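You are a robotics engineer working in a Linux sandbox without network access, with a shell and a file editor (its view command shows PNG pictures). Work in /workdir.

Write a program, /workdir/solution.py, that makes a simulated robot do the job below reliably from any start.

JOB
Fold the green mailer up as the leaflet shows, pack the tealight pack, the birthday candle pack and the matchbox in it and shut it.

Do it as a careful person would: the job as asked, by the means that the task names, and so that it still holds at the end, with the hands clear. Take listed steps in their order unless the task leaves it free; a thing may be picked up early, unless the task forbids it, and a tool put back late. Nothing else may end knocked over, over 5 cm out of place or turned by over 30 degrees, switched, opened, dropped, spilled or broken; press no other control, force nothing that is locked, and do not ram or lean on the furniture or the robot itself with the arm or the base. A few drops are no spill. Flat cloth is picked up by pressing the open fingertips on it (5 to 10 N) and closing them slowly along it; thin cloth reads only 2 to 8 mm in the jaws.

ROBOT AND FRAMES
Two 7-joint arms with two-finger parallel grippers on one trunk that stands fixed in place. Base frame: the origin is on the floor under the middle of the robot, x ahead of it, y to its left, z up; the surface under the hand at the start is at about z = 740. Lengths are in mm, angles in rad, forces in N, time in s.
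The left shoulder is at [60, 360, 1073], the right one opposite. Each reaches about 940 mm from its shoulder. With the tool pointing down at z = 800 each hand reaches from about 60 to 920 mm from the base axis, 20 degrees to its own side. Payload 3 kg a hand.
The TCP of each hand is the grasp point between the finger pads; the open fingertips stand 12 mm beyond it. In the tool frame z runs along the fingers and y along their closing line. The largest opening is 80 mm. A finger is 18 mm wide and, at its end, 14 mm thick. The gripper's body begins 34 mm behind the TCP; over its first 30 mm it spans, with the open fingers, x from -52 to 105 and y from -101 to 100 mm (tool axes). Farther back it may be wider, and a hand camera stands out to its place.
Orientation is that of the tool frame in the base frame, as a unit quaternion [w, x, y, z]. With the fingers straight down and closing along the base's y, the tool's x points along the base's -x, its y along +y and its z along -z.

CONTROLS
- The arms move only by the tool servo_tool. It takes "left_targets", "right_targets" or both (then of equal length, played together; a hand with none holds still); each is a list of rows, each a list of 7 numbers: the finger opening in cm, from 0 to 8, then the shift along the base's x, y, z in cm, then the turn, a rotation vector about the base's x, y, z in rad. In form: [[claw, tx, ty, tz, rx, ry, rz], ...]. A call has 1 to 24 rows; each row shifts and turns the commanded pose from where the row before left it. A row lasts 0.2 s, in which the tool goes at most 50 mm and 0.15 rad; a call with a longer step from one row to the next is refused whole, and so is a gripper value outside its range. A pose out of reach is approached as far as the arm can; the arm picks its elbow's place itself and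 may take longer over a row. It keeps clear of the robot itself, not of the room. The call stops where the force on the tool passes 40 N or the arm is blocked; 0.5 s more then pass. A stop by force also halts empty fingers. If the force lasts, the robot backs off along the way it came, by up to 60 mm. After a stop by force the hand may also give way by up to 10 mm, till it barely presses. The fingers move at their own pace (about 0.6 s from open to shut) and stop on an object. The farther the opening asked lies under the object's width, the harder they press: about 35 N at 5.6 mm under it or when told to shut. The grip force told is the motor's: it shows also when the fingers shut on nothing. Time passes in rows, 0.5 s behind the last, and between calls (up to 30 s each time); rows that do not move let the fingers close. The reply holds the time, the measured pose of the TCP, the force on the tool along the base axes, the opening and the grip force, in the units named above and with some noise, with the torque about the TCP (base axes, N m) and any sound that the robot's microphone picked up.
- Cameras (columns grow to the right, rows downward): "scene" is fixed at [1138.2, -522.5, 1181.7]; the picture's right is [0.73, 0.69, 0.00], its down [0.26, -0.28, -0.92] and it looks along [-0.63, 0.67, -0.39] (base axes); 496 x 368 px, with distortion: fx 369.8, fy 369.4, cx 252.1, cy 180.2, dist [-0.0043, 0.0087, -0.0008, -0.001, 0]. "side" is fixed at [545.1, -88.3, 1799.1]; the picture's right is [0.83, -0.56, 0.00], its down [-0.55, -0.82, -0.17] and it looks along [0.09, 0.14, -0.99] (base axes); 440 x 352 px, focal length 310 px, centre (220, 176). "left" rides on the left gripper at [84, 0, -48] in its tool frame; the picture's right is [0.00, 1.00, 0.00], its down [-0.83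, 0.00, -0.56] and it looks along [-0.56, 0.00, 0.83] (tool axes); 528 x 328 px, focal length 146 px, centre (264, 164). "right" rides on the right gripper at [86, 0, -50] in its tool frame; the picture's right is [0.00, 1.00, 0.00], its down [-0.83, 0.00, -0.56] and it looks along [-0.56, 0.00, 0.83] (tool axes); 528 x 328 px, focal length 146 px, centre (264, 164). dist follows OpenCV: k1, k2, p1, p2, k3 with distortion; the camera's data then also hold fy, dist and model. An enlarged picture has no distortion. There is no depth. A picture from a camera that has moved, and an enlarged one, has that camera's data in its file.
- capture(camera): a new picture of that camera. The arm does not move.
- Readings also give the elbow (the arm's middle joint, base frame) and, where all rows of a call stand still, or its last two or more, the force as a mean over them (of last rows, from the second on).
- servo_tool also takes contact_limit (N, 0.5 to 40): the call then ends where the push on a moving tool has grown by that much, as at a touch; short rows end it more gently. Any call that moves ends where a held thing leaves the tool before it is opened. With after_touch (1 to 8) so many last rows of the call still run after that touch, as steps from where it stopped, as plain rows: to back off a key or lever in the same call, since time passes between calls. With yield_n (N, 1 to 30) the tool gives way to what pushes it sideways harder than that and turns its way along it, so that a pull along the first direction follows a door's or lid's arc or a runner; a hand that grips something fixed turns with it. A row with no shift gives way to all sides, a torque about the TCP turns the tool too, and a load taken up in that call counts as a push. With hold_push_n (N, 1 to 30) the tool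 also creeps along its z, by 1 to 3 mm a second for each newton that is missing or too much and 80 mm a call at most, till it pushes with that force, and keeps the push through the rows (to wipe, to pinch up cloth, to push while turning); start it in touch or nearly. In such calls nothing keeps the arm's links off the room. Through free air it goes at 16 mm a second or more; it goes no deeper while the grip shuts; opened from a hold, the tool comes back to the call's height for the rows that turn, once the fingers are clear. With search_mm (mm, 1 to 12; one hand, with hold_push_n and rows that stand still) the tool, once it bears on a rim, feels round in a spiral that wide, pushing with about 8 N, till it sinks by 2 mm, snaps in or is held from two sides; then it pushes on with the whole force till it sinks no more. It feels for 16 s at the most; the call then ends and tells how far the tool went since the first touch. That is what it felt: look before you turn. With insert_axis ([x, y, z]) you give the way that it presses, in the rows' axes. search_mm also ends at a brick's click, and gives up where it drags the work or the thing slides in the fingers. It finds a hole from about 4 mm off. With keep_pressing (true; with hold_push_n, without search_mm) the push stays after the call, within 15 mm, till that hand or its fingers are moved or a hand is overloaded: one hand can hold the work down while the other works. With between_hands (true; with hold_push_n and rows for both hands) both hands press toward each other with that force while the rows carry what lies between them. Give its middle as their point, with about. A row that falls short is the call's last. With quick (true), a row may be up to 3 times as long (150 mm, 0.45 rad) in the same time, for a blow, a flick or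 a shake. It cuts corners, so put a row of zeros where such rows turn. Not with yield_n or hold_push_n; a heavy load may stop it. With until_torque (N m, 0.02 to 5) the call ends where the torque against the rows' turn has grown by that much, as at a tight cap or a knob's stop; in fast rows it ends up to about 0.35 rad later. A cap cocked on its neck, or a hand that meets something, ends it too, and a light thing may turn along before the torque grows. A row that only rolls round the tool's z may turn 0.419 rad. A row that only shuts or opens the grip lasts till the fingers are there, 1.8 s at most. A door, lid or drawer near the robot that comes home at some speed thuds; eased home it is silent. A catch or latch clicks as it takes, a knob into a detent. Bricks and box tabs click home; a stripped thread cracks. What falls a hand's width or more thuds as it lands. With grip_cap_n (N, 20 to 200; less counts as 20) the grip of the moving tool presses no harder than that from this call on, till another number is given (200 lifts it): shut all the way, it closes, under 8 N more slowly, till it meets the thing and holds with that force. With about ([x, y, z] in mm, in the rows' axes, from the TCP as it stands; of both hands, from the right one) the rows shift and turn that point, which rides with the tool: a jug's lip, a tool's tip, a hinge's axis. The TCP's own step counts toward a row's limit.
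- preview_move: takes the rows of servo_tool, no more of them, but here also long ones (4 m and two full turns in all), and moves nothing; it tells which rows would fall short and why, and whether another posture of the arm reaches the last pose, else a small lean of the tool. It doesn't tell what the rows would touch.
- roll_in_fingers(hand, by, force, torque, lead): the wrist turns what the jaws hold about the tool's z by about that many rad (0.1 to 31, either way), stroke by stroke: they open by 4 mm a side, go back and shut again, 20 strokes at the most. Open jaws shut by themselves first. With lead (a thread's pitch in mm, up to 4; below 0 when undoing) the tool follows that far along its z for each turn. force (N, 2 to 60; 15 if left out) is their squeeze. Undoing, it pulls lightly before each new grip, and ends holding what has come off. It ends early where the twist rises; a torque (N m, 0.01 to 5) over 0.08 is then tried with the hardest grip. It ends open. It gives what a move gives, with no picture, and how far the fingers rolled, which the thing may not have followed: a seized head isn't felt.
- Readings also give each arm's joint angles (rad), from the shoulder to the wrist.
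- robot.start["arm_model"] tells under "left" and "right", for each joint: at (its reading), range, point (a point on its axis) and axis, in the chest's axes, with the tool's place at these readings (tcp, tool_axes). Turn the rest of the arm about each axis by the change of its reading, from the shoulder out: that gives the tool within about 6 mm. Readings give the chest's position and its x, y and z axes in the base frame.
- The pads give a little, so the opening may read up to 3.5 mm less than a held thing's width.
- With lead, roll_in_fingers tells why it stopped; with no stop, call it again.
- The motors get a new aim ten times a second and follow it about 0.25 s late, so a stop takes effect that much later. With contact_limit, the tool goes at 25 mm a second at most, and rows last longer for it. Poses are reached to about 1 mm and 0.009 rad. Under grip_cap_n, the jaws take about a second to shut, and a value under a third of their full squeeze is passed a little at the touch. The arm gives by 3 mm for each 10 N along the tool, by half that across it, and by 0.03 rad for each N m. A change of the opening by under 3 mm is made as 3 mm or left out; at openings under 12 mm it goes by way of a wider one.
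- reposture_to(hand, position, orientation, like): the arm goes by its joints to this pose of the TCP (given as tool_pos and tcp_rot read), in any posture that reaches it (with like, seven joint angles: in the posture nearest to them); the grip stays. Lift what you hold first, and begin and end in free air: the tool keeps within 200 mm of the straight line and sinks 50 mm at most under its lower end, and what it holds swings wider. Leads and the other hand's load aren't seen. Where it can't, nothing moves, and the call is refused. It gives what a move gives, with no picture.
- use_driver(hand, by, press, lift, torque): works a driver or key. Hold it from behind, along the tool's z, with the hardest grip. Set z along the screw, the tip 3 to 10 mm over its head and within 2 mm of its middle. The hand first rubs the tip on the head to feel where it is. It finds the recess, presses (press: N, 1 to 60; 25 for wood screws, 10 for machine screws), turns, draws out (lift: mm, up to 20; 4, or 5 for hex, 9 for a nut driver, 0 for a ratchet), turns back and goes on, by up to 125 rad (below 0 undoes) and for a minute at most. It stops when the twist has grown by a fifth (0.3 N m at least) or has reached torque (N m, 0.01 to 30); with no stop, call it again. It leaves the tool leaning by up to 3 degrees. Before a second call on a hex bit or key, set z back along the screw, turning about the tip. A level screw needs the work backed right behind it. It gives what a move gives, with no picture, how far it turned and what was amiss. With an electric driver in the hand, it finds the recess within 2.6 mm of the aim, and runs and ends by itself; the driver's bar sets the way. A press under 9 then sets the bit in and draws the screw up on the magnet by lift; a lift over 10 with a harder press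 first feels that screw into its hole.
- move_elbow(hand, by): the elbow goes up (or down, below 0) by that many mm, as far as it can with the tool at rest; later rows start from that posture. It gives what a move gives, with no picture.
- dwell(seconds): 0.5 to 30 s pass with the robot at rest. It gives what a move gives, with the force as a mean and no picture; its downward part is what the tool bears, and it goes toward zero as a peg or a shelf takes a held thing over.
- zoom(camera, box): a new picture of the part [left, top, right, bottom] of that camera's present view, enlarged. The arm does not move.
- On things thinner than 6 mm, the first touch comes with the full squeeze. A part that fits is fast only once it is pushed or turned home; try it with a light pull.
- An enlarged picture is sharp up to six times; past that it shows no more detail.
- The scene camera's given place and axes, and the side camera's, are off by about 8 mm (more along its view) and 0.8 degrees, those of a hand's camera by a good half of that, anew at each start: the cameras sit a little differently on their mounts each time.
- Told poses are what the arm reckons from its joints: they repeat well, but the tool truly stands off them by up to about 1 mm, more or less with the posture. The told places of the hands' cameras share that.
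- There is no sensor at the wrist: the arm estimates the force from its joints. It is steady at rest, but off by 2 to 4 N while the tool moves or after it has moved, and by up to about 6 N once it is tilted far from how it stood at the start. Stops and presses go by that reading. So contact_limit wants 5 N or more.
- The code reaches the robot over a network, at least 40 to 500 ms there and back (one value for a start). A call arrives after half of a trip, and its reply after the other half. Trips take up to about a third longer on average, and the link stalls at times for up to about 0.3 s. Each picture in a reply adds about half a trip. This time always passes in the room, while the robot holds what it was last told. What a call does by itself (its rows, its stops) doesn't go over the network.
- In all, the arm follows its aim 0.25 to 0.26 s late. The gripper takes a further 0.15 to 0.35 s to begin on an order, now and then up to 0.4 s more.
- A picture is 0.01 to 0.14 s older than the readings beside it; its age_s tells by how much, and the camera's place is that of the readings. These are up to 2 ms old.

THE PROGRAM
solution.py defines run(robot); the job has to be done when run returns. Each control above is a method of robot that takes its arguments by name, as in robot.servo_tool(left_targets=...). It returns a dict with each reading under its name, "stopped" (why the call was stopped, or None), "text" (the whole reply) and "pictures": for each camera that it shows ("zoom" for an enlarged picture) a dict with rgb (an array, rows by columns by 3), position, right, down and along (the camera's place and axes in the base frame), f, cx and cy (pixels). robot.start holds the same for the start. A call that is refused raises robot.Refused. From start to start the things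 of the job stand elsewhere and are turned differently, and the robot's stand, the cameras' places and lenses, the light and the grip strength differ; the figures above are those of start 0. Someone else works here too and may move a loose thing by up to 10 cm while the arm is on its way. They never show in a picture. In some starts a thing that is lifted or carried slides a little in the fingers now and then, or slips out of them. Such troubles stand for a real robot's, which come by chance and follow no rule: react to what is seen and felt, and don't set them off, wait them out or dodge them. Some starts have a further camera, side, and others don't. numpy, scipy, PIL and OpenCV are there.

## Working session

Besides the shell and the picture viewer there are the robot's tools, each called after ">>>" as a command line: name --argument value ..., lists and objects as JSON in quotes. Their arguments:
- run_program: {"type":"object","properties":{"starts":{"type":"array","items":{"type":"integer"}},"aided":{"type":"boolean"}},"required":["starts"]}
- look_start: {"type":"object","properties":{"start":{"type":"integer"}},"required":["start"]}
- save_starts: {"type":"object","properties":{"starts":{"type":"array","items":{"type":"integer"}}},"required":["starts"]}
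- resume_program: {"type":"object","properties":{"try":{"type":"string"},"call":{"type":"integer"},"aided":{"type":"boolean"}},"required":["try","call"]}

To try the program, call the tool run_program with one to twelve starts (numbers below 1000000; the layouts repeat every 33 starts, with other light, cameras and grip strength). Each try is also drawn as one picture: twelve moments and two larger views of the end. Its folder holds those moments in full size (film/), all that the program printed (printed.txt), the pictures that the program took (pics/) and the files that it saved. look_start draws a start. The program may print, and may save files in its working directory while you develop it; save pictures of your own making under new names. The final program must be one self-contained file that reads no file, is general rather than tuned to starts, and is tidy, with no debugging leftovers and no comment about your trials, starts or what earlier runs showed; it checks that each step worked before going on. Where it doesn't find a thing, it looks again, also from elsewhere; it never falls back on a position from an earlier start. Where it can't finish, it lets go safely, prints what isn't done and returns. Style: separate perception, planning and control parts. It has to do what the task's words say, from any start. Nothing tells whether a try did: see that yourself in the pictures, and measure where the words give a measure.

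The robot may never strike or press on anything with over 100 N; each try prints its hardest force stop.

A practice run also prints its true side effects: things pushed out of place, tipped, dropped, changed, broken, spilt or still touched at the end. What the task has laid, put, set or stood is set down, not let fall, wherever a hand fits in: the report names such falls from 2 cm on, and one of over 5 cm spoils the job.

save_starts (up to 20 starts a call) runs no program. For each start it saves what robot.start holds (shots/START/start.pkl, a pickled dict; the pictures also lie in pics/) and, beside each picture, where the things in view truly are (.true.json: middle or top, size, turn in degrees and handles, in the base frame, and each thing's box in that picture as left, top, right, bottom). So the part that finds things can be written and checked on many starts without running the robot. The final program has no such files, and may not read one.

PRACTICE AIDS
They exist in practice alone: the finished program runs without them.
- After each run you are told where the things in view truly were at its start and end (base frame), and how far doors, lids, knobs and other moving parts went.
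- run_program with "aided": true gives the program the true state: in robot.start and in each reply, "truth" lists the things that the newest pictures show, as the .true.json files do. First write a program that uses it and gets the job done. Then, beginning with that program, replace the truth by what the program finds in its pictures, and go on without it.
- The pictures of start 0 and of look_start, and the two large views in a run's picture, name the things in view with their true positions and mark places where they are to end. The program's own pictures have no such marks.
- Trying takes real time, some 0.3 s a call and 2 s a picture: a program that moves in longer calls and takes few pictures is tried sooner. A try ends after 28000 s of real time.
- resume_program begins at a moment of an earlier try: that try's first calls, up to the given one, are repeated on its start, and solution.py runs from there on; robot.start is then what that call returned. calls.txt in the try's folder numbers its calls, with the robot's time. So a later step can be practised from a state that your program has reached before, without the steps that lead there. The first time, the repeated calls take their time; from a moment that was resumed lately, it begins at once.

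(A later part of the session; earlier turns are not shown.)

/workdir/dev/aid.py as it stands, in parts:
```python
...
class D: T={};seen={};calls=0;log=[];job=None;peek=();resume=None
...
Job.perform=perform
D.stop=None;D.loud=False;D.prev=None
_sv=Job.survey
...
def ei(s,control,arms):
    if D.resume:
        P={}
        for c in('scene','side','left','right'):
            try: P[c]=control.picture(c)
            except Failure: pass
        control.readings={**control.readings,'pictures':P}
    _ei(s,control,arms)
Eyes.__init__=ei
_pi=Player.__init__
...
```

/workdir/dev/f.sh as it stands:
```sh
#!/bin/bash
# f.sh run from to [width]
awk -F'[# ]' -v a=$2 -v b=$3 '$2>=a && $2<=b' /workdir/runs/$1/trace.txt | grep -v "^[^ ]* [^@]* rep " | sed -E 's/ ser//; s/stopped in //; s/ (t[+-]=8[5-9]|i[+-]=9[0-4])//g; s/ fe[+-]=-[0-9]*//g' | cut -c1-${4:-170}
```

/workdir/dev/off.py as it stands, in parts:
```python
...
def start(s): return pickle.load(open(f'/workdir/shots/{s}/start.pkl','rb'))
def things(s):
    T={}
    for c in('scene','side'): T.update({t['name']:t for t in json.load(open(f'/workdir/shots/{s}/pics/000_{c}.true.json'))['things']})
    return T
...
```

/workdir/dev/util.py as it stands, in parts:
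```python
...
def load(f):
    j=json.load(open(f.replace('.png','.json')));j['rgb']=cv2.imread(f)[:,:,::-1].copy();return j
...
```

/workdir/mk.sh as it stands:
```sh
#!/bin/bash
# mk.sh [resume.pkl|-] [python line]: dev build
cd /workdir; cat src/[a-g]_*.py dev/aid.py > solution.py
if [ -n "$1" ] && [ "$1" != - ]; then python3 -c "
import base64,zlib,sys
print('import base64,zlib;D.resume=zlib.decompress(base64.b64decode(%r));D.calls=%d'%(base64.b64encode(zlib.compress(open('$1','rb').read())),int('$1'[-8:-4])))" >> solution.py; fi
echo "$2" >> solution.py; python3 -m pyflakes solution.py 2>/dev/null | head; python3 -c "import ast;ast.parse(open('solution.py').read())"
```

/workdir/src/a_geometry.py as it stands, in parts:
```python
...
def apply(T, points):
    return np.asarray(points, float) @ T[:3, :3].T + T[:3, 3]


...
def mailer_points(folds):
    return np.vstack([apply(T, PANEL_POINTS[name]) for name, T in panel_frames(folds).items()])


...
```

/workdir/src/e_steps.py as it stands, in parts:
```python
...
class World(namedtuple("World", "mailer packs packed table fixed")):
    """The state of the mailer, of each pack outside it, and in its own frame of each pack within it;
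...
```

>>> run_program --starts '[9,13,14,15,16,17]' --aided true

```text
start 9: the program ran to its end; ended at 1113 s after 776 calls; force stops 0; side effects: none; picture: runs/105_start9/film.png
truly, at the start (base frame, mm): green mailer middle [520.0, 238.0, 741.0], turned -32.0 degrees; tealight pack middle [802.0, 17.0, 749.0], turned 26.0 degrees; green mailer inside top [522.0, 242.0, 743.0], turned -32.0 degrees; birthday candle pack middle [851.0, -93.0, 748.0], turned -78.0 degrees; matchbox middle [765.0, 203.0, 748.0], turned 138.0 degrees; green mailer left back ear middle [473.0, 373.0, 741.0], turned to 0.0 degrees (shut 90.0, open 0.0); green mailer right front ear middle [567.0, 103.0, 741.0], turned to -0.0 degrees (shut 90.0, open 0.0); green mailer left outer wall middle [417.0, 302.0, 741.0], turned to -0.0 degrees (shut 90.0, open 0.0); green mailer back wall middle [568.0, 316.0, 741.0], turned to -0.0 degrees (shut 90.0, open 0.0); green mailer left wall top middle [387.0, 321.0, 741.0], turned to 0.0 degrees (shut 90.0, open 0.0); green mailer left lid wing middle [530.0, 446.0, 741.0], turned to 0.0 degrees (shut 90.0, open 0.0); green mailer left inner wall middle [357.0, 339.0, 741.0], turned to 0.0 degrees (shut 90.0, open 0.0); green mailer lid middle [615.0, 393.0, 741.0], turned to -0.0 degrees (shut 90.0, open 0.0); green mailer left front ear middle [378.0, 220.0, 741.0], turned to -0.0 degrees (shut 90.0, open 0.0); green mailer front wall middle [472.0, 161.0, 741.0], turned to 0.0 degrees (shut 90.0, open 0.0); green mailer right back ear middle [662.0, 257.0, 741.0], turned to 0.0 degrees (shut 90.0, open 0.0)
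truly, at the end (base frame, mm): green mailer middle [556.0, 122.0, 741.0], turned -71.0 degrees; tealight pack middle [567.0, 99.0, 752.0], turned 18.0 degrees; green mailer inside top [560.0, 123.0, 743.0], turned -71.0 degrees; birthday candle pack middle [549.0, 146.0, 751.0], turned -162.0 degrees; matchbox middle [560.0, 99.0, 770.0], turned -161.0 degrees; green mailer lid middle [557.0, 122.0, 804.0], turned to 91.4 degrees (shut 90.0, open 0.0); green mailer right wall top middle [583.0, 41.0, 807.0], turned to 88.1 degrees (shut 90.0, open 0.0); green mailer left wall top middle [529.0, 203.0, 807.0], turned to 88.0 degrees (shut 90.0, open 0.0); green mailer front wall middle [500.0, 103.0, 774.0], turned to 89.5 degrees (shut 90.0, open 0.0); green mailer tuck flap middle [503.0, 104.0, 773.0], turned to 88.1 degrees (shut 90.0, open 0.0); green mailer right lid wing middle [582.0, 50.0, 780.0], turned to 90.0 degrees (shut 90.0, open 0.0); green mailer left lid wing middle [532.0, 196.0, 780.0], turned to 89.1 degrees (shut 90.0, open 0.0); green mailer back wall middle [611.0, 141.0, 774.0], turned to 90.8 degrees (shut 90.0, open 0.0); green mailer right inner wall middle [582.0, 45.0, 775.0], turned to 91.2 degrees (shut 90.0, open 0.0); green mailer left inner wall middle [530.0, 199.0, 775.0], turned to 91.3 degrees (shut 90.0, open 0.0); green mailer right outer wall middle [584.0, 38.0, 774.0], turned to 89.6 degrees (shut 90.0, open 0.0)
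truly, parts that move: green mailer left back ear turns from 90 (shut) to 0 (open) degrees: 0 at the start, -10.3 to 132.2 on the way, 89.5 at the end; green mailer right front ear turns from 90 (shut) to 0 (open) degrees: -0 at the start, -25.1 to 135.1 on the way, 89.5 at the end; green mailer left outer wall turns from 90 (shut) to 0 (open) degrees: -0 at the start, -0 to 90.5 on the way, 89.6 at the end; green mailer back wall turns from 90 (shut) to 0 (open) degrees: -0 at the start, -0 to 98.8 on the way, 90.8 at the end; green mailer left wall top turns from 90 (shut) to 0 (open) degrees: 0 at the start, -0.3 to 91.2 on the way, 88 at the end; green mailer left lid wing turns from 90 (shut) to 0 (open) degrees: 0 at the start, 0 to 148.1 on the way, 89.1 at the end; green mailer left inner wall turns from 90 (shut) to 0 (open) degrees: 0 at the start, 0 to 131.2 on the way, 91.3 at the end; green mailer lid turns from 90 (shut) to 0 (open) degrees: -0 at the start, -37.9 to 91.5 on the way, 91.4 at the end
4 cams e-0.3,0.3,0.0
The mailer is folded, packed and shut.

start 13: the program ran to its end; ended at 1223 s after 771 calls; force stops 0; side effects: none; picture: runs/105_start13/film.png
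truly, at the start (base frame, mm): green mailer middle [520.0, 237.0, 741.0], turned -45.0 degrees; tealight pack middle [569.0, -61.0, 749.0], turned 89.0 degrees; green mailer inside top [523.0, 240.0, 743.0], turned -45.0 degrees; birthday candle pack middle [702.0, -87.0, 748.0], turned -65.0 degrees; matchbox middle [794.0, 93.0, 748.0], turned 19.0 degrees; green mailer left outer wall middle [435.0, 322.0, 741.0], turned to -0.0 degrees (shut 90.0, open 0.0); green mailer left wall top middle [409.0, 348.0, 741.0], turned to 0.0 degrees (shut 90.0, open 0.0); green mailer left back ear middle [505.0, 380.0, 741.0], turned to 0.0 degrees (shut 90.0, open 0.0); green mailer left inner wall middle [384.0, 372.0, 741.0], turned to 0.0 degrees (shut 90.0, open 0.0); green mailer left front ear middle [378.0, 251.0, 741.0], turned to -0.0 degrees (shut 90.0, open 0.0); green mailer back wall middle [585.0, 302.0, 741.0], turned to -0.0 degrees (shut 90.0, open 0.0); green mailer left lid wing middle [577.0, 438.0, 741.0], turned to 0.0 degrees (shut 90.0, open 0.0); green mailer front wall middle [456.0, 172.0, 741.0], turned to 0.0 degrees (shut 90.0, open 0.0); green mailer lid middle [648.0, 366.0, 741.0], turned to -0.0 degrees (shut 90.0, open 0.0); green mailer right inner wall middle [657.0, 102.0, 741.0], turned to 0.0 degrees (shut 90.0, open 0.0); green mailer right front ear middle [536.0, 95.0, 741.0], turned to -0.0 degrees (shut 90.0, open 0.0)
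truly, at the end (base frame, mm): green mailer middle [582.0, -30.0, 741.0], turned -99.0 degrees; tealight pack middle [579.0, -52.0, 752.0], turned -10.0 degrees; green mailer inside top [585.0, -30.0, 743.0], turned -99.0 degrees; birthday candle pack middle [588.0, -6.0, 751.0], turned 170.0 degrees; matchbox middle [575.0, -52.0, 770.0], turned -11.0 degrees; green mailer lid middle [582.0, -30.0, 804.0], turned to 91.4 degrees (shut 90.0, open 0.0); green mailer right wall top middle [568.0, -114.0, 807.0], turned to 88.4 degrees (shut 90.0, open 0.0); green mailer left wall top middle [595.0, 54.0, 807.0], turned to 88.1 degrees (shut 90.0, open 0.0); green mailer front wall middle [523.0, -20.0, 774.0], turned to 89.5 degrees (shut 90.0, open 0.0); green mailer tuck flap middle [526.0, -21.0, 773.0], turned to 88.2 degrees (shut 90.0, open 0.0); green mailer right lid wing middle [570.0, -106.0, 780.0], turned to 90.6 degrees (shut 90.0, open 0.0); green mailer left lid wing middle [595.0, 46.0, 780.0], turned to 89.1 degrees (shut 90.0, open 0.0); green mailer back wall middle [639.0, -39.0, 774.0], turned to 90.9 degrees (shut 90.0, open 0.0); green mailer right inner wall middle [568.0, -110.0, 775.0], turned to 91.0 degrees (shut 90.0, open 0.0); green mailer left inner wall middle [595.0, 51.0, 775.0], turned to 91.3 degrees (shut 90.0, open 0.0); green mailer right outer wall middle [567.0, -117.0, 774.0], turned to 89.6 degrees (shut 90.0, open 0.0)
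truly, parts that move: green mailer left outer wall turns from 90 (shut) to 0 (open) degrees: -0 at the start, -0 to 90.5 on the way, 89.6 at the end; green mailer left wall top turns from 90 (shut) to 0 (open) degrees: 0 at the start, -0.3 to 91.4 on the way, 88.1 at the end; green mailer left back ear turns from 90 (shut) to 0 (open) degrees: 0 at the start, -21.3 to 132 on the way, 89.5 at the end; green mailer left inner wall turns from 90 (shut) to 0 (open) degrees: 0 at the start, 0 to 129.6 on the way, 91.3 at the end; green mailer left front ear turns from 90 (shut) to 0 (open) degrees: -0 at the start, -22.3 to 149.5 on the way, 89.5 at the end; green mailer back wall turns from 90 (shut) to 0 (open) degrees: -0 at the start, -0.1 to 108.8 on the way, 90.9 at the end; green mailer left lid wing turns from 90 (shut) to 0 (open) degrees: 0 at the start, 0 to 151.6 on the way, 89.1 at the end; green mailer front wall turns from 90 (shut) to 0 (open) degrees: 0 at the start, 0 to 146.1 on the way, 89.5 at the end
4 cams e0.5,0.7,-0.0
#599 pack matchbox l1.0 a[0. 0.] c[-1.  1.] ok0.57W e1,0,-1 IN 22,-6,20,90 true [23. -4. 30.]
#708 tuck flap r1.0 ok0.60W e2,-0,0 F=97/90 tuck=67
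The mailer is folded, packed and shut.

start 14: the program ran to its end; ended at 1203 s after 720 calls; force stops 0; side effects: none; picture: runs/105_start14/film.png
truly, at the start (base frame, mm): green mailer middle [517.0, 133.0, 741.0], turned -59.0 degrees; tealight pack middle [667.0, -271.0, 749.0], turned 155.0 degrees; green mailer inside top [520.0, 135.0, 743.0], turned -59.0 degrees; birthday candle pack middle [759.0, -216.0, 748.0], turned 138.0 degrees; matchbox middle [674.0, -145.0, 748.0], turned 115.0 degrees; green mailer back wall middle [595.0, 181.0, 741.0], turned to -0.0 degrees (shut 90.0, open 0.0); green mailer front wall middle [439.0, 86.0, 741.0], turned to 0.0 degrees (shut 90.0, open 0.0); green mailer right outer wall middle [579.0, 30.0, 741.0], turned to -0.0 degrees (shut 90.0, open 0.0); green mailer left outer wall middle [454.0, 237.0, 741.0], turned to -0.0 degrees (shut 90.0, open 0.0); green mailer right back ear middle [651.0, 85.0, 741.0], turned to 0.0 degrees (shut 90.0, open 0.0); green mailer left back ear middle [536.0, 275.0, 741.0], turned to 0.0 degrees (shut 90.0, open 0.0); green mailer right front ear middle [497.0, -9.0, 741.0], turned to -0.0 degrees (shut 90.0, open 0.0); green mailer right wall top middle [598.0, -1.0, 741.0], turned to 0.0 degrees (shut 90.0, open 0.0); green mailer left front ear middle [382.0, 182.0, 741.0], turned to -0.0 degrees (shut 90.0, open 0.0); green mailer left wall top middle [436.0, 268.0, 741.0], turned to 0.0 degrees (shut 90.0, open 0.0); green mailer lid middle [672.0, 227.0, 741.0], turned to -0.0 degrees (shut 90.0, open 0.0)
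truly, at the end (base frame, mm): green mailer middle [514.0, 28.0, 741.0], turned -86.0 degrees; tealight pack middle [513.0, 4.0, 752.0], turned 4.0 degrees; green mailer inside top [518.0, 28.0, 743.0], turned -86.0 degrees; birthday candle pack middle [514.0, 51.0, 751.0], turned 4.0 degrees; matchbox middle [513.0, 4.0, 770.0], turned 3.0 degrees; green mailer lid middle [515.0, 28.0, 804.0], turned to 91.4 degrees (shut 90.0, open 0.0); green mailer right wall top middle [520.0, -57.0, 807.0], turned to 88.6 degrees (shut 90.0, open 0.0); green mailer left wall top middle [508.0, 113.0, 807.0], turned to 87.9 degrees (shut 90.0, open 0.0); green mailer front wall middle [455.0, 24.0, 774.0], turned to 89.5 degrees (shut 90.0, open 0.0); green mailer tuck flap middle [458.0, 24.0, 773.0], turned to 88.2 degrees (shut 90.0, open 0.0); green mailer right lid wing middle [520.0, -49.0, 780.0], turned to 89.3 degrees (shut 90.0, open 0.0); green mailer left lid wing middle [510.0, 105.0, 780.0], turned to 89.6 degrees (shut 90.0, open 0.0); green mailer back wall middle [572.0, 32.0, 774.0], turned to 90.9 degrees (shut 90.0, open 0.0); green mailer right inner wall middle [519.0, -54.0, 775.0], turned to 90.7 degrees (shut 90.0, open 0.0); green mailer left inner wall middle [508.0, 109.0, 775.0], turned to 91.4 degrees (shut 90.0, open 0.0); green mailer right outer wall middle [520.0, -61.0, 774.0], turned to 89.6 degrees (shut 90.0, open 0.0)
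truly, parts that move: green mailer back wall turns from 90 (shut) to 0 (open) degrees: -0 at the start, -0 to 107 on the way, 90.9 at the end; green mailer front wall turns from 90 (shut) to 0 (open) degrees: 0 at the start, 0 to 146.4 on the way, 89.5 at the end; green mailer right outer wall turns from 90 (shut) to 0 (open) degrees: -0 at the start, -0 to 90.4 on the way, 89.6 at the end; green mailer left outer wall turns from 90 (shut) to 0 (open) degrees: -0 at the start, -0 to 90.5 on the way, 89.6 at the end; green mailer right back ear turns from 90 (shut) to 0 (open) degrees: 0 at the start, -1.1 to 132.3 on the way, 89.5 at the end; green mailer left back ear turns from 90 (shut) to 0 (open) degrees: 0 at the start, -6.9 to 132.3 on the way, 89.5 at the end; green mailer right front ear turns from 90 (shut) to 0 (open) degrees: -0 at the start, -23.1 to 135.6 on the way, 89.5 at the end; green mailer right wall top turns from 90 (shut) to 0 (open) degrees: 0 at the start, -1.3 to 90.8 on the way, 88.6 at the end
4 cams e-0.6,-0.3,-0.0
#698 shut lid r1.1 ok0.71 e0,-1,0 lid=83/91
The mailer is folded, packed and shut.

start 15: the program ran to its end; ended at 1067 s after 701 calls; force stops 0; side effects: none; picture: runs/105_start15/film.png
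truly, at the start (base frame, mm): green mailer middle [565.0, 136.0, 741.0], turned -64.0 degrees; tealight pack middle [611.0, -189.0, 749.0], turned 135.0 degrees; green mailer inside top [569.0, 138.0, 743.0], turned -64.0 degrees; birthday candle pack middle [760.0, -289.0, 748.0], turned -6.0 degrees; matchbox middle [745.0, -158.0, 748.0], turned -122.0 degrees; green mailer left back ear middle [597.0, 276.0, 741.0], turned to 0.0 degrees (shut 90.0, open 0.0); green mailer back wall middle [648.0, 177.0, 741.0], turned to 0.0 degrees (shut 90.0, open 0.0); green mailer left lid wing middle [684.0, 308.0, 742.0], turned to 0.0 degrees (shut 90.0, open 0.0); green mailer left outer wall middle [512.0, 245.0, 741.0], turned to -0.0 degrees (shut 90.0, open 0.0); green mailer lid middle [728.0, 217.0, 742.0], turned to 0.0 degrees (shut 90.0, open 0.0); green mailer left wall top middle [496.0, 277.0, 742.0], turned to -0.0 degrees (shut 90.0, open 0.0); green mailer left inner wall middle [480.0, 308.0, 742.0], turned to -0.0 degrees (shut 90.0, open 0.0); green mailer right back ear middle [696.0, 77.0, 741.0], turned to -0.0 degrees (shut 90.0, open 0.0); green mailer right lid wing middle [773.0, 126.0, 741.0], turned to -0.0 degrees (shut 90.0, open 0.0); green mailer left front ear middle [435.0, 196.0, 742.0], turned to -0.0 degrees (shut 90.0, open 0.0); green mailer front wall middle [484.0, 96.0, 741.0], turned to 0.0 degrees (shut 90.0, open 0.0)
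truly, at the end (base frame, mm): green mailer middle [556.0, 60.0, 741.0], turned -86.0 degrees; tealight pack middle [560.0, 36.0, 752.0], turned 4.0 degrees; green mailer inside top [560.0, 60.0, 743.0], turned -86.0 degrees; birthday candle pack middle [558.0, 86.0, 751.0], turned -176.0 degrees; matchbox middle [554.0, 37.0, 770.0], turned -177.0 degrees; green mailer lid middle [557.0, 60.0, 804.0], turned to 91.5 degrees (shut 90.0, open 0.0); green mailer left wall top middle [550.0, 145.0, 807.0], turned to 87.8 degrees (shut 90.0, open 0.0); green mailer right wall top middle [562.0, -25.0, 807.0], turned to 88.4 degrees (shut 90.0, open 0.0); green mailer front wall middle [497.0, 56.0, 774.0], turned to 89.4 degrees (shut 90.0, open 0.0); green mailer tuck flap middle [500.0, 56.0, 773.0], turned to 88.1 degrees (shut 90.0, open 0.0); green mailer left lid wing middle [552.0, 137.0, 780.0], turned to 89.1 degrees (shut 90.0, open 0.0); green mailer right lid wing middle [562.0, -17.0, 780.0], turned to 89.1 degrees (shut 90.0, open 0.0); green mailer back wall middle [614.0, 64.0, 774.0], turned to 90.8 degrees (shut 90.0, open 0.0); green mailer left inner wall middle [550.0, 141.0, 775.0], turned to 91.5 degrees (shut 90.0, open 0.0); green mailer right inner wall middle [561.0, -21.0, 775.0], turned to 90.9 degrees (shut 90.0, open 0.0); green mailer left outer wall middle [550.0, 149.0, 774.0], turned to 89.6 degrees (shut 90.0, open 0.0)
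truly, parts that move: green mailer left back ear turns from 90 (shut) to 0 (open) degrees: 0 at the start, -9.3 to 133.3 on the way, 89.5 at the end; green mailer back wall turns from 90 (shut) to 0 (open) degrees: 0 at the start, 0 to 105 on the way, 90.8 at the end; green mailer left lid wing turns from 90 (shut) to 0 (open) degrees: 0 at the start, 0 to 151.9 on the way, 89.1 at the end; green mailer left outer wall turns from 90 (shut) to 0 (open) degrees: -0 at the start, -0 to 90.4 on the way, 89.6 at the end; green mailer lid turns from 90 (shut) to 0 (open) degrees: 0 at the start, -38 to 91.5 on the way, 91.5 at the end; green mailer left wall top turns from 90 (shut) to 0 (open) degrees: -0 at the start, -0.9 to 91.3 on the way, 87.8 at the end; green mailer left inner wall turns from 90 (shut) to 0 (open) degrees: -0 at the start, -0 to 129.9 on the way, 91.5 at the end; green mailer right back ear turns from 90 (shut) to 0 (open) degrees: -0 at the start, -1.3 to 133.7 on the way, 89.5 at the end
4 cams e1.0,-0.2,-0.1
  MOVED mailer leaflet #25-114 [5. 5. 0.]
The mailer is folded, packed and shut.

start 16: the program ran to its end; ended at 1189 s after 720 calls; force stops 1, the hardest at 40 N; side effects: none; picture: runs/105_start16/film.png
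truly, at the start (base frame, mm): green mailer middle [477.0, 100.0, 741.0], turned -78.0 degrees; tealight pack middle [806.0, -239.0, 749.0], turned -45.0 degrees; green mailer inside top [481.0, 101.0, 743.0], turned -78.0 degrees; birthday candle pack middle [629.0, -65.0, 748.0], turned 3.0 degrees; matchbox middle [747.0, -78.0, 748.0], turned 22.0 degrees; green mailer right inner wall middle [518.0, -87.0, 741.0], turned to 0.0 degrees (shut 90.0, open 0.0); green mailer left outer wall middle [451.0, 219.0, 741.0], turned to -0.0 degrees (shut 90.0, open 0.0); green mailer left wall top middle [443.0, 254.0, 741.0], turned to 0.0 degrees (shut 90.0, open 0.0); green mailer right wall top middle [510.0, -53.0, 741.0], turned to 0.0 degrees (shut 90.0, open 0.0); green mailer left back ear middle [541.0, 228.0, 741.0], turned to 0.0 degrees (shut 90.0, open 0.0); green mailer left inner wall middle [436.0, 288.0, 741.0], turned to 0.0 degrees (shut 90.0, open 0.0); green mailer right outer wall middle [502.0, -18.0, 741.0], turned to -0.0 degrees (shut 90.0, open 0.0); green mailer left front ear middle [365.0, 190.0, 741.0], turned to -0.0 degrees (shut 90.0, open 0.0); green mailer back wall middle [566.0, 120.0, 741.0], turned to -0.0 degrees (shut 90.0, open 0.0); green mailer right front ear middle [412.0, -27.0, 741.0], turned to -0.0 degrees (shut 90.0, open 0.0); green mailer left lid wing middle [633.0, 238.0, 741.0], turned to 0.0 degrees (shut 90.0, open 0.0)
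truly, at the end (base frame, mm): green mailer middle [512.0, 121.0, 741.0], turned -74.0 degrees; tealight pack middle [519.0, 98.0, 752.0], turned -163.0 degrees; green mailer inside top [516.0, 122.0, 743.0], turned -74.0 degrees; birthday candle pack middle [509.0, 145.0, 751.0], turned 16.0 degrees; matchbox middle [515.0, 96.0, 770.0], turned 17.0 degrees; green mailer lid middle [513.0, 121.0, 804.0], turned to 91.2 degrees (shut 90.0, open 0.0); green mailer left wall top middle [488.0, 203.0, 807.0], turned to 87.6 degrees (shut 90.0, open 0.0); green mailer right wall top middle [536.0, 39.0, 807.0], turned to 88.5 degrees (shut 90.0, open 0.0); green mailer front wall middle [455.0, 104.0, 774.0], turned to 89.3 degrees (shut 90.0, open 0.0); green mailer tuck flap middle [458.0, 105.0, 773.0], turned to 88.4 degrees (shut 90.0, open 0.0); green mailer left lid wing middle [491.0, 195.0, 780.0], turned to 89.1 degrees (shut 90.0, open 0.0); green mailer right lid wing middle [535.0, 47.0, 780.0], turned to 89.0 degrees (shut 90.0, open 0.0); green mailer back wall middle [568.0, 137.0, 774.0], turned to 91.1 degrees (shut 90.0, open 0.0); green mailer left inner wall middle [489.0, 199.0, 775.0], turned to 91.8 degrees (shut 90.0, open 0.0); green mailer right inner wall middle [535.0, 43.0, 775.0], turned to 90.9 degrees (shut 90.0, open 0.0); green mailer left outer wall middle [487.0, 206.0, 774.0], turned to 89.6 degrees (shut 90.0, open 0.0)
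truly, parts that move: green mailer right inner wall turns from 90 (shut) to 0 (open) degrees: 0 at the start, 0 to 131.7 on the way, 90.9 at the end; green mailer left outer wall turns from 90 (shut) to 0 (open) degrees: -0 at the start, -0 to 90.5 on the way, 89.6 at the end; green mailer left wall top turns from 90 (shut) to 0 (open) degrees: 0 at the start, -1 to 90.7 on the way, 87.6 at the end; green mailer right wall top turns from 90 (shut) to 0 (open) degrees: 0 at the start, -1.1 to 91.6 on the way, 88.5 at the end; green mailer left back ear turns from 90 (shut) to 0 (open) degrees: 0 at the start, -12.7 to 131.9 on the way, 89.5 at the end; green mailer left inner wall turns from 90 (shut) to 0 (open) degrees: 0 at the start, 0 to 130.7 on the way, 91.8 at the end; green mailer right outer wall turns from 90 (shut) to 0 (open) degrees: -0 at the start, -0 to 90.4 on the way, 89.6 at the end; green mailer left front ear turns from 90 (shut) to 0 (open) degrees: -0 at the start, -26.7 to 151.3 on the way, 89.5 at the end
4 cams e0.6,-0.4,0.0
  MOVED birthday candle pack #142-143 [4. 1. 0.]
  MOVED birthday candle pack #194-195 [7. 3. 0.]
  STOP #356 stopped in row 1 (right hand): the force on the tool passed its limit at 40 N (the readings are from
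The mailer is folded, packed and shut.

start 17: the program ran to its end; ended at 1285 s after 778 calls; force stops 0; side effects: none; picture: runs/105_start17/film.png
truly, at the start (base frame, mm): green mailer middle [580.0, 237.0, 741.0], turned -46.0 degrees; tealight pack middle [824.0, 77.0, 749.0], turned -21.0 degrees; green mailer inside top [583.0, 240.0, 743.0], turned -46.0 degrees; birthday candle pack middle [703.0, -79.0, 748.0], turned -32.0 degrees; matchbox middle [754.0, -9.0, 748.0], turned -126.0 degrees; green mailer left wall top middle [470.0, 350.0, 741.0], turned to 0.0 degrees (shut 90.0, open 0.0); green mailer left front ear middle [437.0, 254.0, 741.0], turned to -0.0 degrees (shut 90.0, open 0.0); green mailer left outer wall middle [495.0, 324.0, 741.0], turned to -0.0 degrees (shut 90.0, open 0.0); green mailer left inner wall middle [446.0, 375.0, 741.0], turned to 0.0 degrees (shut 90.0, open 0.0); green mailer left back ear middle [567.0, 380.0, 741.0], turned to 0.0 degrees (shut 90.0, open 0.0); green mailer front wall middle [514.0, 174.0, 741.0], turned to 0.0 degrees (shut 90.0, open 0.0); green mailer right front ear middle [592.0, 95.0, 741.0], turned to -0.0 degrees (shut 90.0, open 0.0); green mailer back wall middle [645.0, 301.0, 741.0], turned to -0.0 degrees (shut 90.0, open 0.0); green mailer right inner wall middle [714.0, 100.0, 741.0], turned to 0.0 degrees (shut 90.0, open 0.0); green mailer left lid wing middle [640.0, 437.0, 741.0], turned to 0.0 degrees (shut 90.0, open 0.0); green mailer right wall top middle [689.0, 125.0, 741.0], turned to 0.0 degrees (shut 90.0, open 0.0)
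truly, at the end (base frame, mm): green mailer middle [533.0, 150.0, 741.0], turned -73.0 degrees; tealight pack middle [546.0, 130.0, 752.0], turned 16.0 degrees; green mailer inside top [536.0, 151.0, 743.0], turned -73.0 degrees; birthday candle pack middle [528.0, 174.0, 751.0], turned -160.0 degrees; matchbox middle [534.0, 124.0, 770.0], turned -163.0 degrees; green mailer lid middle [533.0, 150.0, 804.0], turned to 91.3 degrees (shut 90.0, open 0.0); green mailer left wall top middle [507.0, 231.0, 807.0], turned to 88.4 degrees (shut 90.0, open 0.0); green mailer right wall top middle [558.0, 68.0, 807.0], turned to 88.7 degrees (shut 90.0, open 0.0); green mailer tuck flap middle [479.0, 133.0, 773.0], turned to 88.3 degrees (shut 90.0, open 0.0); green mailer front wall middle [476.0, 132.0, 774.0], turned to 89.4 degrees (shut 90.0, open 0.0); green mailer right lid wing middle [556.0, 77.0, 780.0], turned to 91.6 degrees (shut 90.0, open 0.0); green mailer left lid wing middle [511.0, 224.0, 780.0], turned to 89.1 degrees (shut 90.0, open 0.0); green mailer back wall middle [588.0, 167.0, 774.0], turned to 90.8 degrees (shut 90.0, open 0.0); green mailer left inner wall middle [509.0, 228.0, 775.0], turned to 90.9 degrees (shut 90.0, open 0.0); green mailer right inner wall middle [557.0, 72.0, 775.0], turned to 90.7 degrees (shut 90.0, open 0.0); green mailer left outer wall middle [506.0, 234.0, 774.0], turned to 89.6 degrees (shut 90.0, open 0.0)
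truly, parts that move: green mailer left wall top turns from 90 (shut) to 0 (open) degrees: 0 at the start, -0.3 to 90 on the way, 88.4 at the end; green mailer left front ear turns from 90 (shut) to 0 (open) degrees: -0 at the start, -25.1 to 150.3 on the way, 89.5 at the end; green mailer left outer wall turns from 90 (shut) to 0 (open) degrees: -0 at the start, -0 to 90.5 on the way, 89.6 at the end; green mailer left inner wall turns from 90 (shut) to 0 (open) degrees: 0 at the start, 0 to 129.6 on the way, 90.9 at the end; green mailer left back ear turns from 90 (shut) to 0 (open) degrees: 0 at the start, -16.8 to 130.9 on the way, 89.5 at the end; green mailer front wall turns from 90 (shut) to 0 (open) degrees: 0 at the start, 0 to 147.1 on the way, 89.4 at the end; green mailer right front ear turns from 90 (shut) to 0 (open) degrees: -0 at the start, -25.1 to 135 on the way, 89.5 at the end; green mailer back wall turns from 90 (shut) to 0 (open) degrees: -0 at the start, -0 to 104.4 on the way, 90.8 at the end
4 cams e1.8,1.1,-0.1
The mailer is folded, packed and shut.
```

```bash
cd /workdir && head -5 runs/105_start15/steps.txt | cut -c1-150; echo; head -9 runs/105_start16/steps.txt | cut -c1-150; dev/f.sh 105_start16 141 144 200;  dev/f.sh 105_start16 193 196 200; dev/f.sh 105_start16 352 358 220; grep -h LIM runs/105_*/trace.txt | wc -l; grep -c "" runs/105_*/steps.txt
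```

```text
survey p-0,2,0 p1,1,-0 p-0,2,-1
#50 front r1.0 ok0.81 e1,-1,-0 F=87
#88 >a wing r1.0 ok0.92 e1,0,-0 at 510,150,-74 fe+=-2/-11
#112 a wing l1.0 ok0.88 e2,0,-0 w-=62
#139 back l0.9 ok0.89 e1,1,-0 B=78 lid=-10 w-=50/48

survey p0,0,-0 p-1,-0,0 p-0,-1,-1
#58 front r1.0 ok0.88 e0,-1,0 F=87 fe+=-10 fe-=-9
#94 a wing l1.0 ok0.95 e1,0,0 w-=64
#122 back l0.8 ok0.89 e0,-0,-0 B=80 lid=-11 w-=48
#155 backE+ r1.0 ok0.91 e1,-0,-0 be+=76
#183 frontE+ r1.0 ok0.87 e0,0,-0 fe+=78
#208 raise+ r1.0 ok0.72 e0,-0,-0 o+=49/47 t+=11/-0 i+=18/36
#245 roll+ r1.0 ok0.82 e0,-1,0 B=91 fe+=90 be+=90 o+=90 t+=90 i+=90
#291 >backE- r1.1 ok0.75 e-1,0,-0 at 559,61,-85
#141 back F=87 B=107 lid=-18 w-=31 @-1.0,-2.0,0.9,z1 l(-111,18,140.5)w3.0 f(-3,2,9) r(33,-18,40.7)w80.0 f(-1,1,-0)
#142 back left F=87 B=107 lid=-18 w-=31 @-1.0,-2.3,0.9,z1 l(-111,18,140.5)w3.0 f(-3,2,8) r(73,-88,150.3)w80.0 f(-0,0,-0)
#143 back pushed F=87 lid=-26 tuck=-13 be-=-6 o-=3 w-=29 @4.7,1.0,1.9,z5 l(-109,-42,104.3)w3.0 f(-1,-1,25) r(72,-89,149.8)w80.0 f(-2,-3,-3)
#144 back dwe pushed F=87 lid=-29 tuck=-13 be-=-13 o-=3 w-=29 @4.3,1.5,2.2,z5 l(-109,-42,103.1)w2.8 f(-2,-2,22) r(72,-89,150.3)w80.0 f(-1,-3,-3)
#193 frontE+ be+=78 w-=48 @-0.2,-0.7,0.1,z1 l(-168,0,17.9)w79.8 f(-0,-4,18) r(175,-102,77.4)w0.0 f(-2,-0,-0)
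#194 frontE+ F=86 be+=78 @-0.1,-0.7,0.2,z1 l(-168,0,17.9)w79.8 f(0,-4,18) r(140,-103,42.0)w0.0 f(-1,-0,-0)
#195 frontE+ pushed F=87 B=72 fe+=134 be+=78 @-0.8,3.7,1.1,z1 l(-168,1,18.2)w79.8 f(-0,-1,17) r(72,-16,47.2)w0.0 f(1,1,2)
#196 frontE+ dwe pushed F=86 B=72 fe+=134 be+=78 @-0.7,3.5,1.3,z1 l(-168,1,18.2)w79.8 f(-0,-1,17) r(72,-16,46.8)w0.0 f(0,0,1)
#355 frontE- B=88 lid=-15 @-0.1,-0.2,0.0,z0 l(-176,-100,78.2)w0.0 f(-1,0,0) r(60,-60,59.2)w40.0 f(-1,-0,-0)
#356 frontE- B=88 lid=-14 @0.7,-0.8,-0.2,z0 l(-176,-100,78.2)w0.0 f(-1,0,0) r(61,-61,58.9)w3.8 f(-2,-0,-0) row 1 (right hand): the force on the tool passed 
#357 frontE- B=88 lid=-14 @0.8,0.8,-0.2,z1 l(-176,-100,78.2)w0.0 f(-1,0,-0) r(60,-59,58.9)w3.0 f(-1,-0,-0)
#358 frontE- B=88 lid=-14 @0.4,0.8,0.2,z1 l(-176,-100,78.3)w0.0 f(-1,0,0) r(60,-58,58.8)w3.0 f(-1,-1,7)
2
runs/105_start13/steps.txt:24
runs/105_start14/steps.txt:22
runs/105_start15/steps.txt:21
runs/105_start16/steps.txt:22
runs/105_start17/steps.txt:25
runs/105_start9/steps.txt:24
```

```bash
cd /workdir && dev/f.sh 105_start15 50 114 140 | grep "l(\|r(" | awk 'NR%2==1' | head -18; grep -h LIM runs/105_*/trace.txt | cut -c1-200; python - <<'EOF'
exec(open('/workdir/dev/off.py').read())
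d=pickle.load(open('/workdir/runs/105_start15/w_0050.pkl','rb'));w=World(*d['world'])
card=apply(w.frame,mailer_points(w.mailer));t=spatial.cKDTree(w.fixed);dd,i=t.query(card);print(dd.min(),card[dd.argmin()],w.fixed[i[dd.argmin()]],things(15)['mailer leaflet'])
EOF
```

```text
#56 front @-0.6,-0.8,0.1,z0 l(29,43,41.7)w80.1 f(2,0,-1) r(29,-184,38.1)w80.1 f(1,-0,2)
#62 front @-0.6,-0.8,0.1,z0 l(29,44,18.0)w80.1 f(-4,-4,15) r(29,-185,38.4)w80.1 f(1,-0,3)
#64 front @-0.3,-0.3,-0.1,z0 l(29,44,18.0)w80.1 f(-1,-1,12) r(28,-177,13.9)w78.7 f(-2,-8,4)
#66 front caught F=39 @-0.5,6.5,0.5,z0 l(29,49,18.0)w79.9 f(1,8,8) r(28,-156,48.3)w78.5 f(-0,-10,3)
#68 front F=28 @-0.4,5.4,0.5,z0 l(29,47,17.8)w79.9 f(0,5,10) r(29,-178,30.4)w80.1 f(0,1,1)
#70 front F=28 @-0.6,3.2,0.5,z1 l(28,43,41.8)w80.1 f(1,-0,0) r(29,-178,30.4)w80.1 f(0,0,1)
#72 front F=28 @-0.5,3.2,0.5,z1 l(28,123,22.0)w80.1 f(1,-1,-0) r(29,-178,30.5)w80.1 f(0,0,-0)
#74 front pushed F=132 @-0.0,5.3,0.4,z1 l(29,125,17.7)w80.1 f(1,-0,11) r(28,-72,54.9)w79.7 f(-1,-2,3)
#76 front dwe pushed F=148 @-0.0,7.0,0.2,z0 l(29,125,17.7)w80.1 f(-1,2,11) r(29,-61,42.4)w79.4 f(-0,-2,12)
#78 front F=87 @-0.3,5.9,0.4,z1 l(29,123,20.0)w80.1 f(1,0,0) r(29,-149,67.6)w80.1 f(-0,3,-0)
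#94 >a wing F=87 @-1.3,-0.7,0.1,z1 r(30,-63,87.7)w40.0 f(0,-0,1)
#100 >a wing F=87 @-0.6,-0.6,-0.5,z1 r(30,-61,43.8)w2.7 f(-2,0,2)
#102 >a wing F=87 @-39.3,-51.5,-10.8,z1 r(-21,-117,43.5)w39.8 f(3,5,1)
#256 raise+ ser F=80 B=71 fe+=78 fe-=-9 @1.0,0.6,0.2,z1 l(-60,-69,57.5)w40.0 f(0,0,4) lLIM0.06[-0.7, 1.1, 1.2, 2.6, 0.8, -0.5, 0.8] r(283,0,39.1)w79.6 f(0,1,-0)
#257 raise+ ser F=79 B=71 fe+=78 fe-=-9 @1.0,0.4,-0.0,z1 l(-60,-70,58.0)w2.9 f(1,1,3) lLIM0.06[-0.7, 1.1, 1.2, 2.6, 0.8, -0.5, 0.8] r(283,0,39.0)w79.6 f(0,1,-0)Traceback (most recent call last):
  File "<stdin>", line 3, in <module>
KeyError: 'mailer leaflet'
```

>>> save_starts --starts '[1000,1001,1002,1003,1004,1005,1006,1007,1008,1009,990,991,992,993,994,995,996,997,998,999]'

```text
shots/1000: start.pkl, pics/000_scene.true.json, pics/000_right.true.json, pics/000_left.true.json, pics/000_side.true.json
shots/1001: start.pkl, pics/000_scene.true.json, pics/000_right.true.json, pics/000_left.true.json, pics/000_side.true.json
shots/1002: start.pkl, pics/000_scene.true.json, pics/000_right.true.json, pics/000_left.true.json, pics/000_side.true.json
shots/1003: start.pkl, pics/000_scene.true.json, pics/000_right.true.json, pics/000_left.true.json, pics/000_side.true.json
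shots/1004: start.pkl, pics/000_scene.true.json, pics/000_right.true.json, pics/000_left.true.json, pics/000_side.true.json
shots/1005: start.pkl, pics/000_scene.true.json, pics/000_right.true.json, pics/000_left.true.json, pics/000_side.true.json
shots/1006: start.pkl, pics/000_scene.true.json, pics/000_right.true.json, pics/000_left.true.json, pics/000_side.true.json
shots/1007: start.pkl, pics/000_scene.true.json, pics/000_right.true.json, pics/000_left.true.json, pics/000_side.true.json
shots/1008: start.pkl, pics/000_scene.true.json, pics/000_right.true.json, pics/000_left.true.json, pics/000_side.true.json
shots/1009: start.pkl, pics/000_scene.true.json, pics/000_right.true.json, pics/000_left.true.json, pics/000_side.true.json
shots/990: start.pkl, pics/000_scene.true.json, pics/000_right.true.json, pics/000_left.true.json, pics/000_side.true.json
shots/991: start.pkl, pics/000_scene.true.json, pics/000_right.true.json, pics/000_left.true.json, pics/000_side.true.json
shots/992: start.pkl, pics/000_scene.true.json, pics/000_right.true.json, pics/000_left.true.json, pics/000_side.true.json
shots/993: start.pkl, pics/000_scene.true.json, pics/000_right.true.json, pics/000_left.true.json, pics/000_side.true.json
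shots/994: start.pkl, pics/000_scene.true.json, pics/000_right.true.json, pics/000_left.true.json, pics/000_side.true.json
shots/995: start.pkl, pics/000_scene.true.json, pics/000_right.true.json, pics/000_left.true.json, pics/000_side.true.json
shots/996: start.pkl, pics/000_scene.true.json, pics/000_right.true.json, pics/000_left.true.json, pics/000_side.true.json
shots/997: start.pkl, pics/000_scene.true.json, pics/000_right.true.json, pics/000_left.true.json, pics/000_side.true.json
shots/998: start.pkl, pics/000_scene.true.json, pics/000_right.true.json, pics/000_left.true.json, pics/000_side.true.json
shots/999: start.pkl, pics/000_scene.true.json, pics/000_right.true.json, pics/000_left.true.json, pics/000_side.true.json
```

```bash
cd /workdir && python - <<'EOF'
import pickle,glob
for s in list(range(20))+list(range(990,1010)):
    d=pickle.load(open(f'shots/{s}/start.pkl','rb'));print(s,len(d['pictures']),end='; ')
EOF
```

```text
0 4; 1 4; 2 4; 3 4; 4 4; 5 4; 6 4; 7 4; 8 4; 9 4; 10 4; 11 4; 12 4; 13 4; 14 4; 15 4; 16 4; 17 4; 18 4; 19 4; 990 4; 991 4; 992 4; 993 4; 994 4; 995 4; 996 4; 997 4; 998 4; 999 4; 1000 4; 1001 4; 1002 4; 1003 4; 1004 4; 1005 4; 1006 4; 1007 4; 1008 4; 1009 4; 
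```

```bash
cd /workdir && python - <<'EOF'
s=open('/workdir/dev/aid.py').read()
s=s.replace("""        control.readings={**control.readings,'pictures':P}
""","""        control.readings={**control.readings,'pictures':P}
    if D.noside: control.readings={**control.readings,'pictures':{k:v for k,v in control.readings['pictures'].items() if k!='side'}}
""").replace("D.stop=None;D.loud=False","D.noside=False;D.stop=None;D.loud=False")
open('/workdir/dev/aid.py','w').write(s)
EOF
./mk.sh - "D.noside=True"
```

```text
(no output)
```

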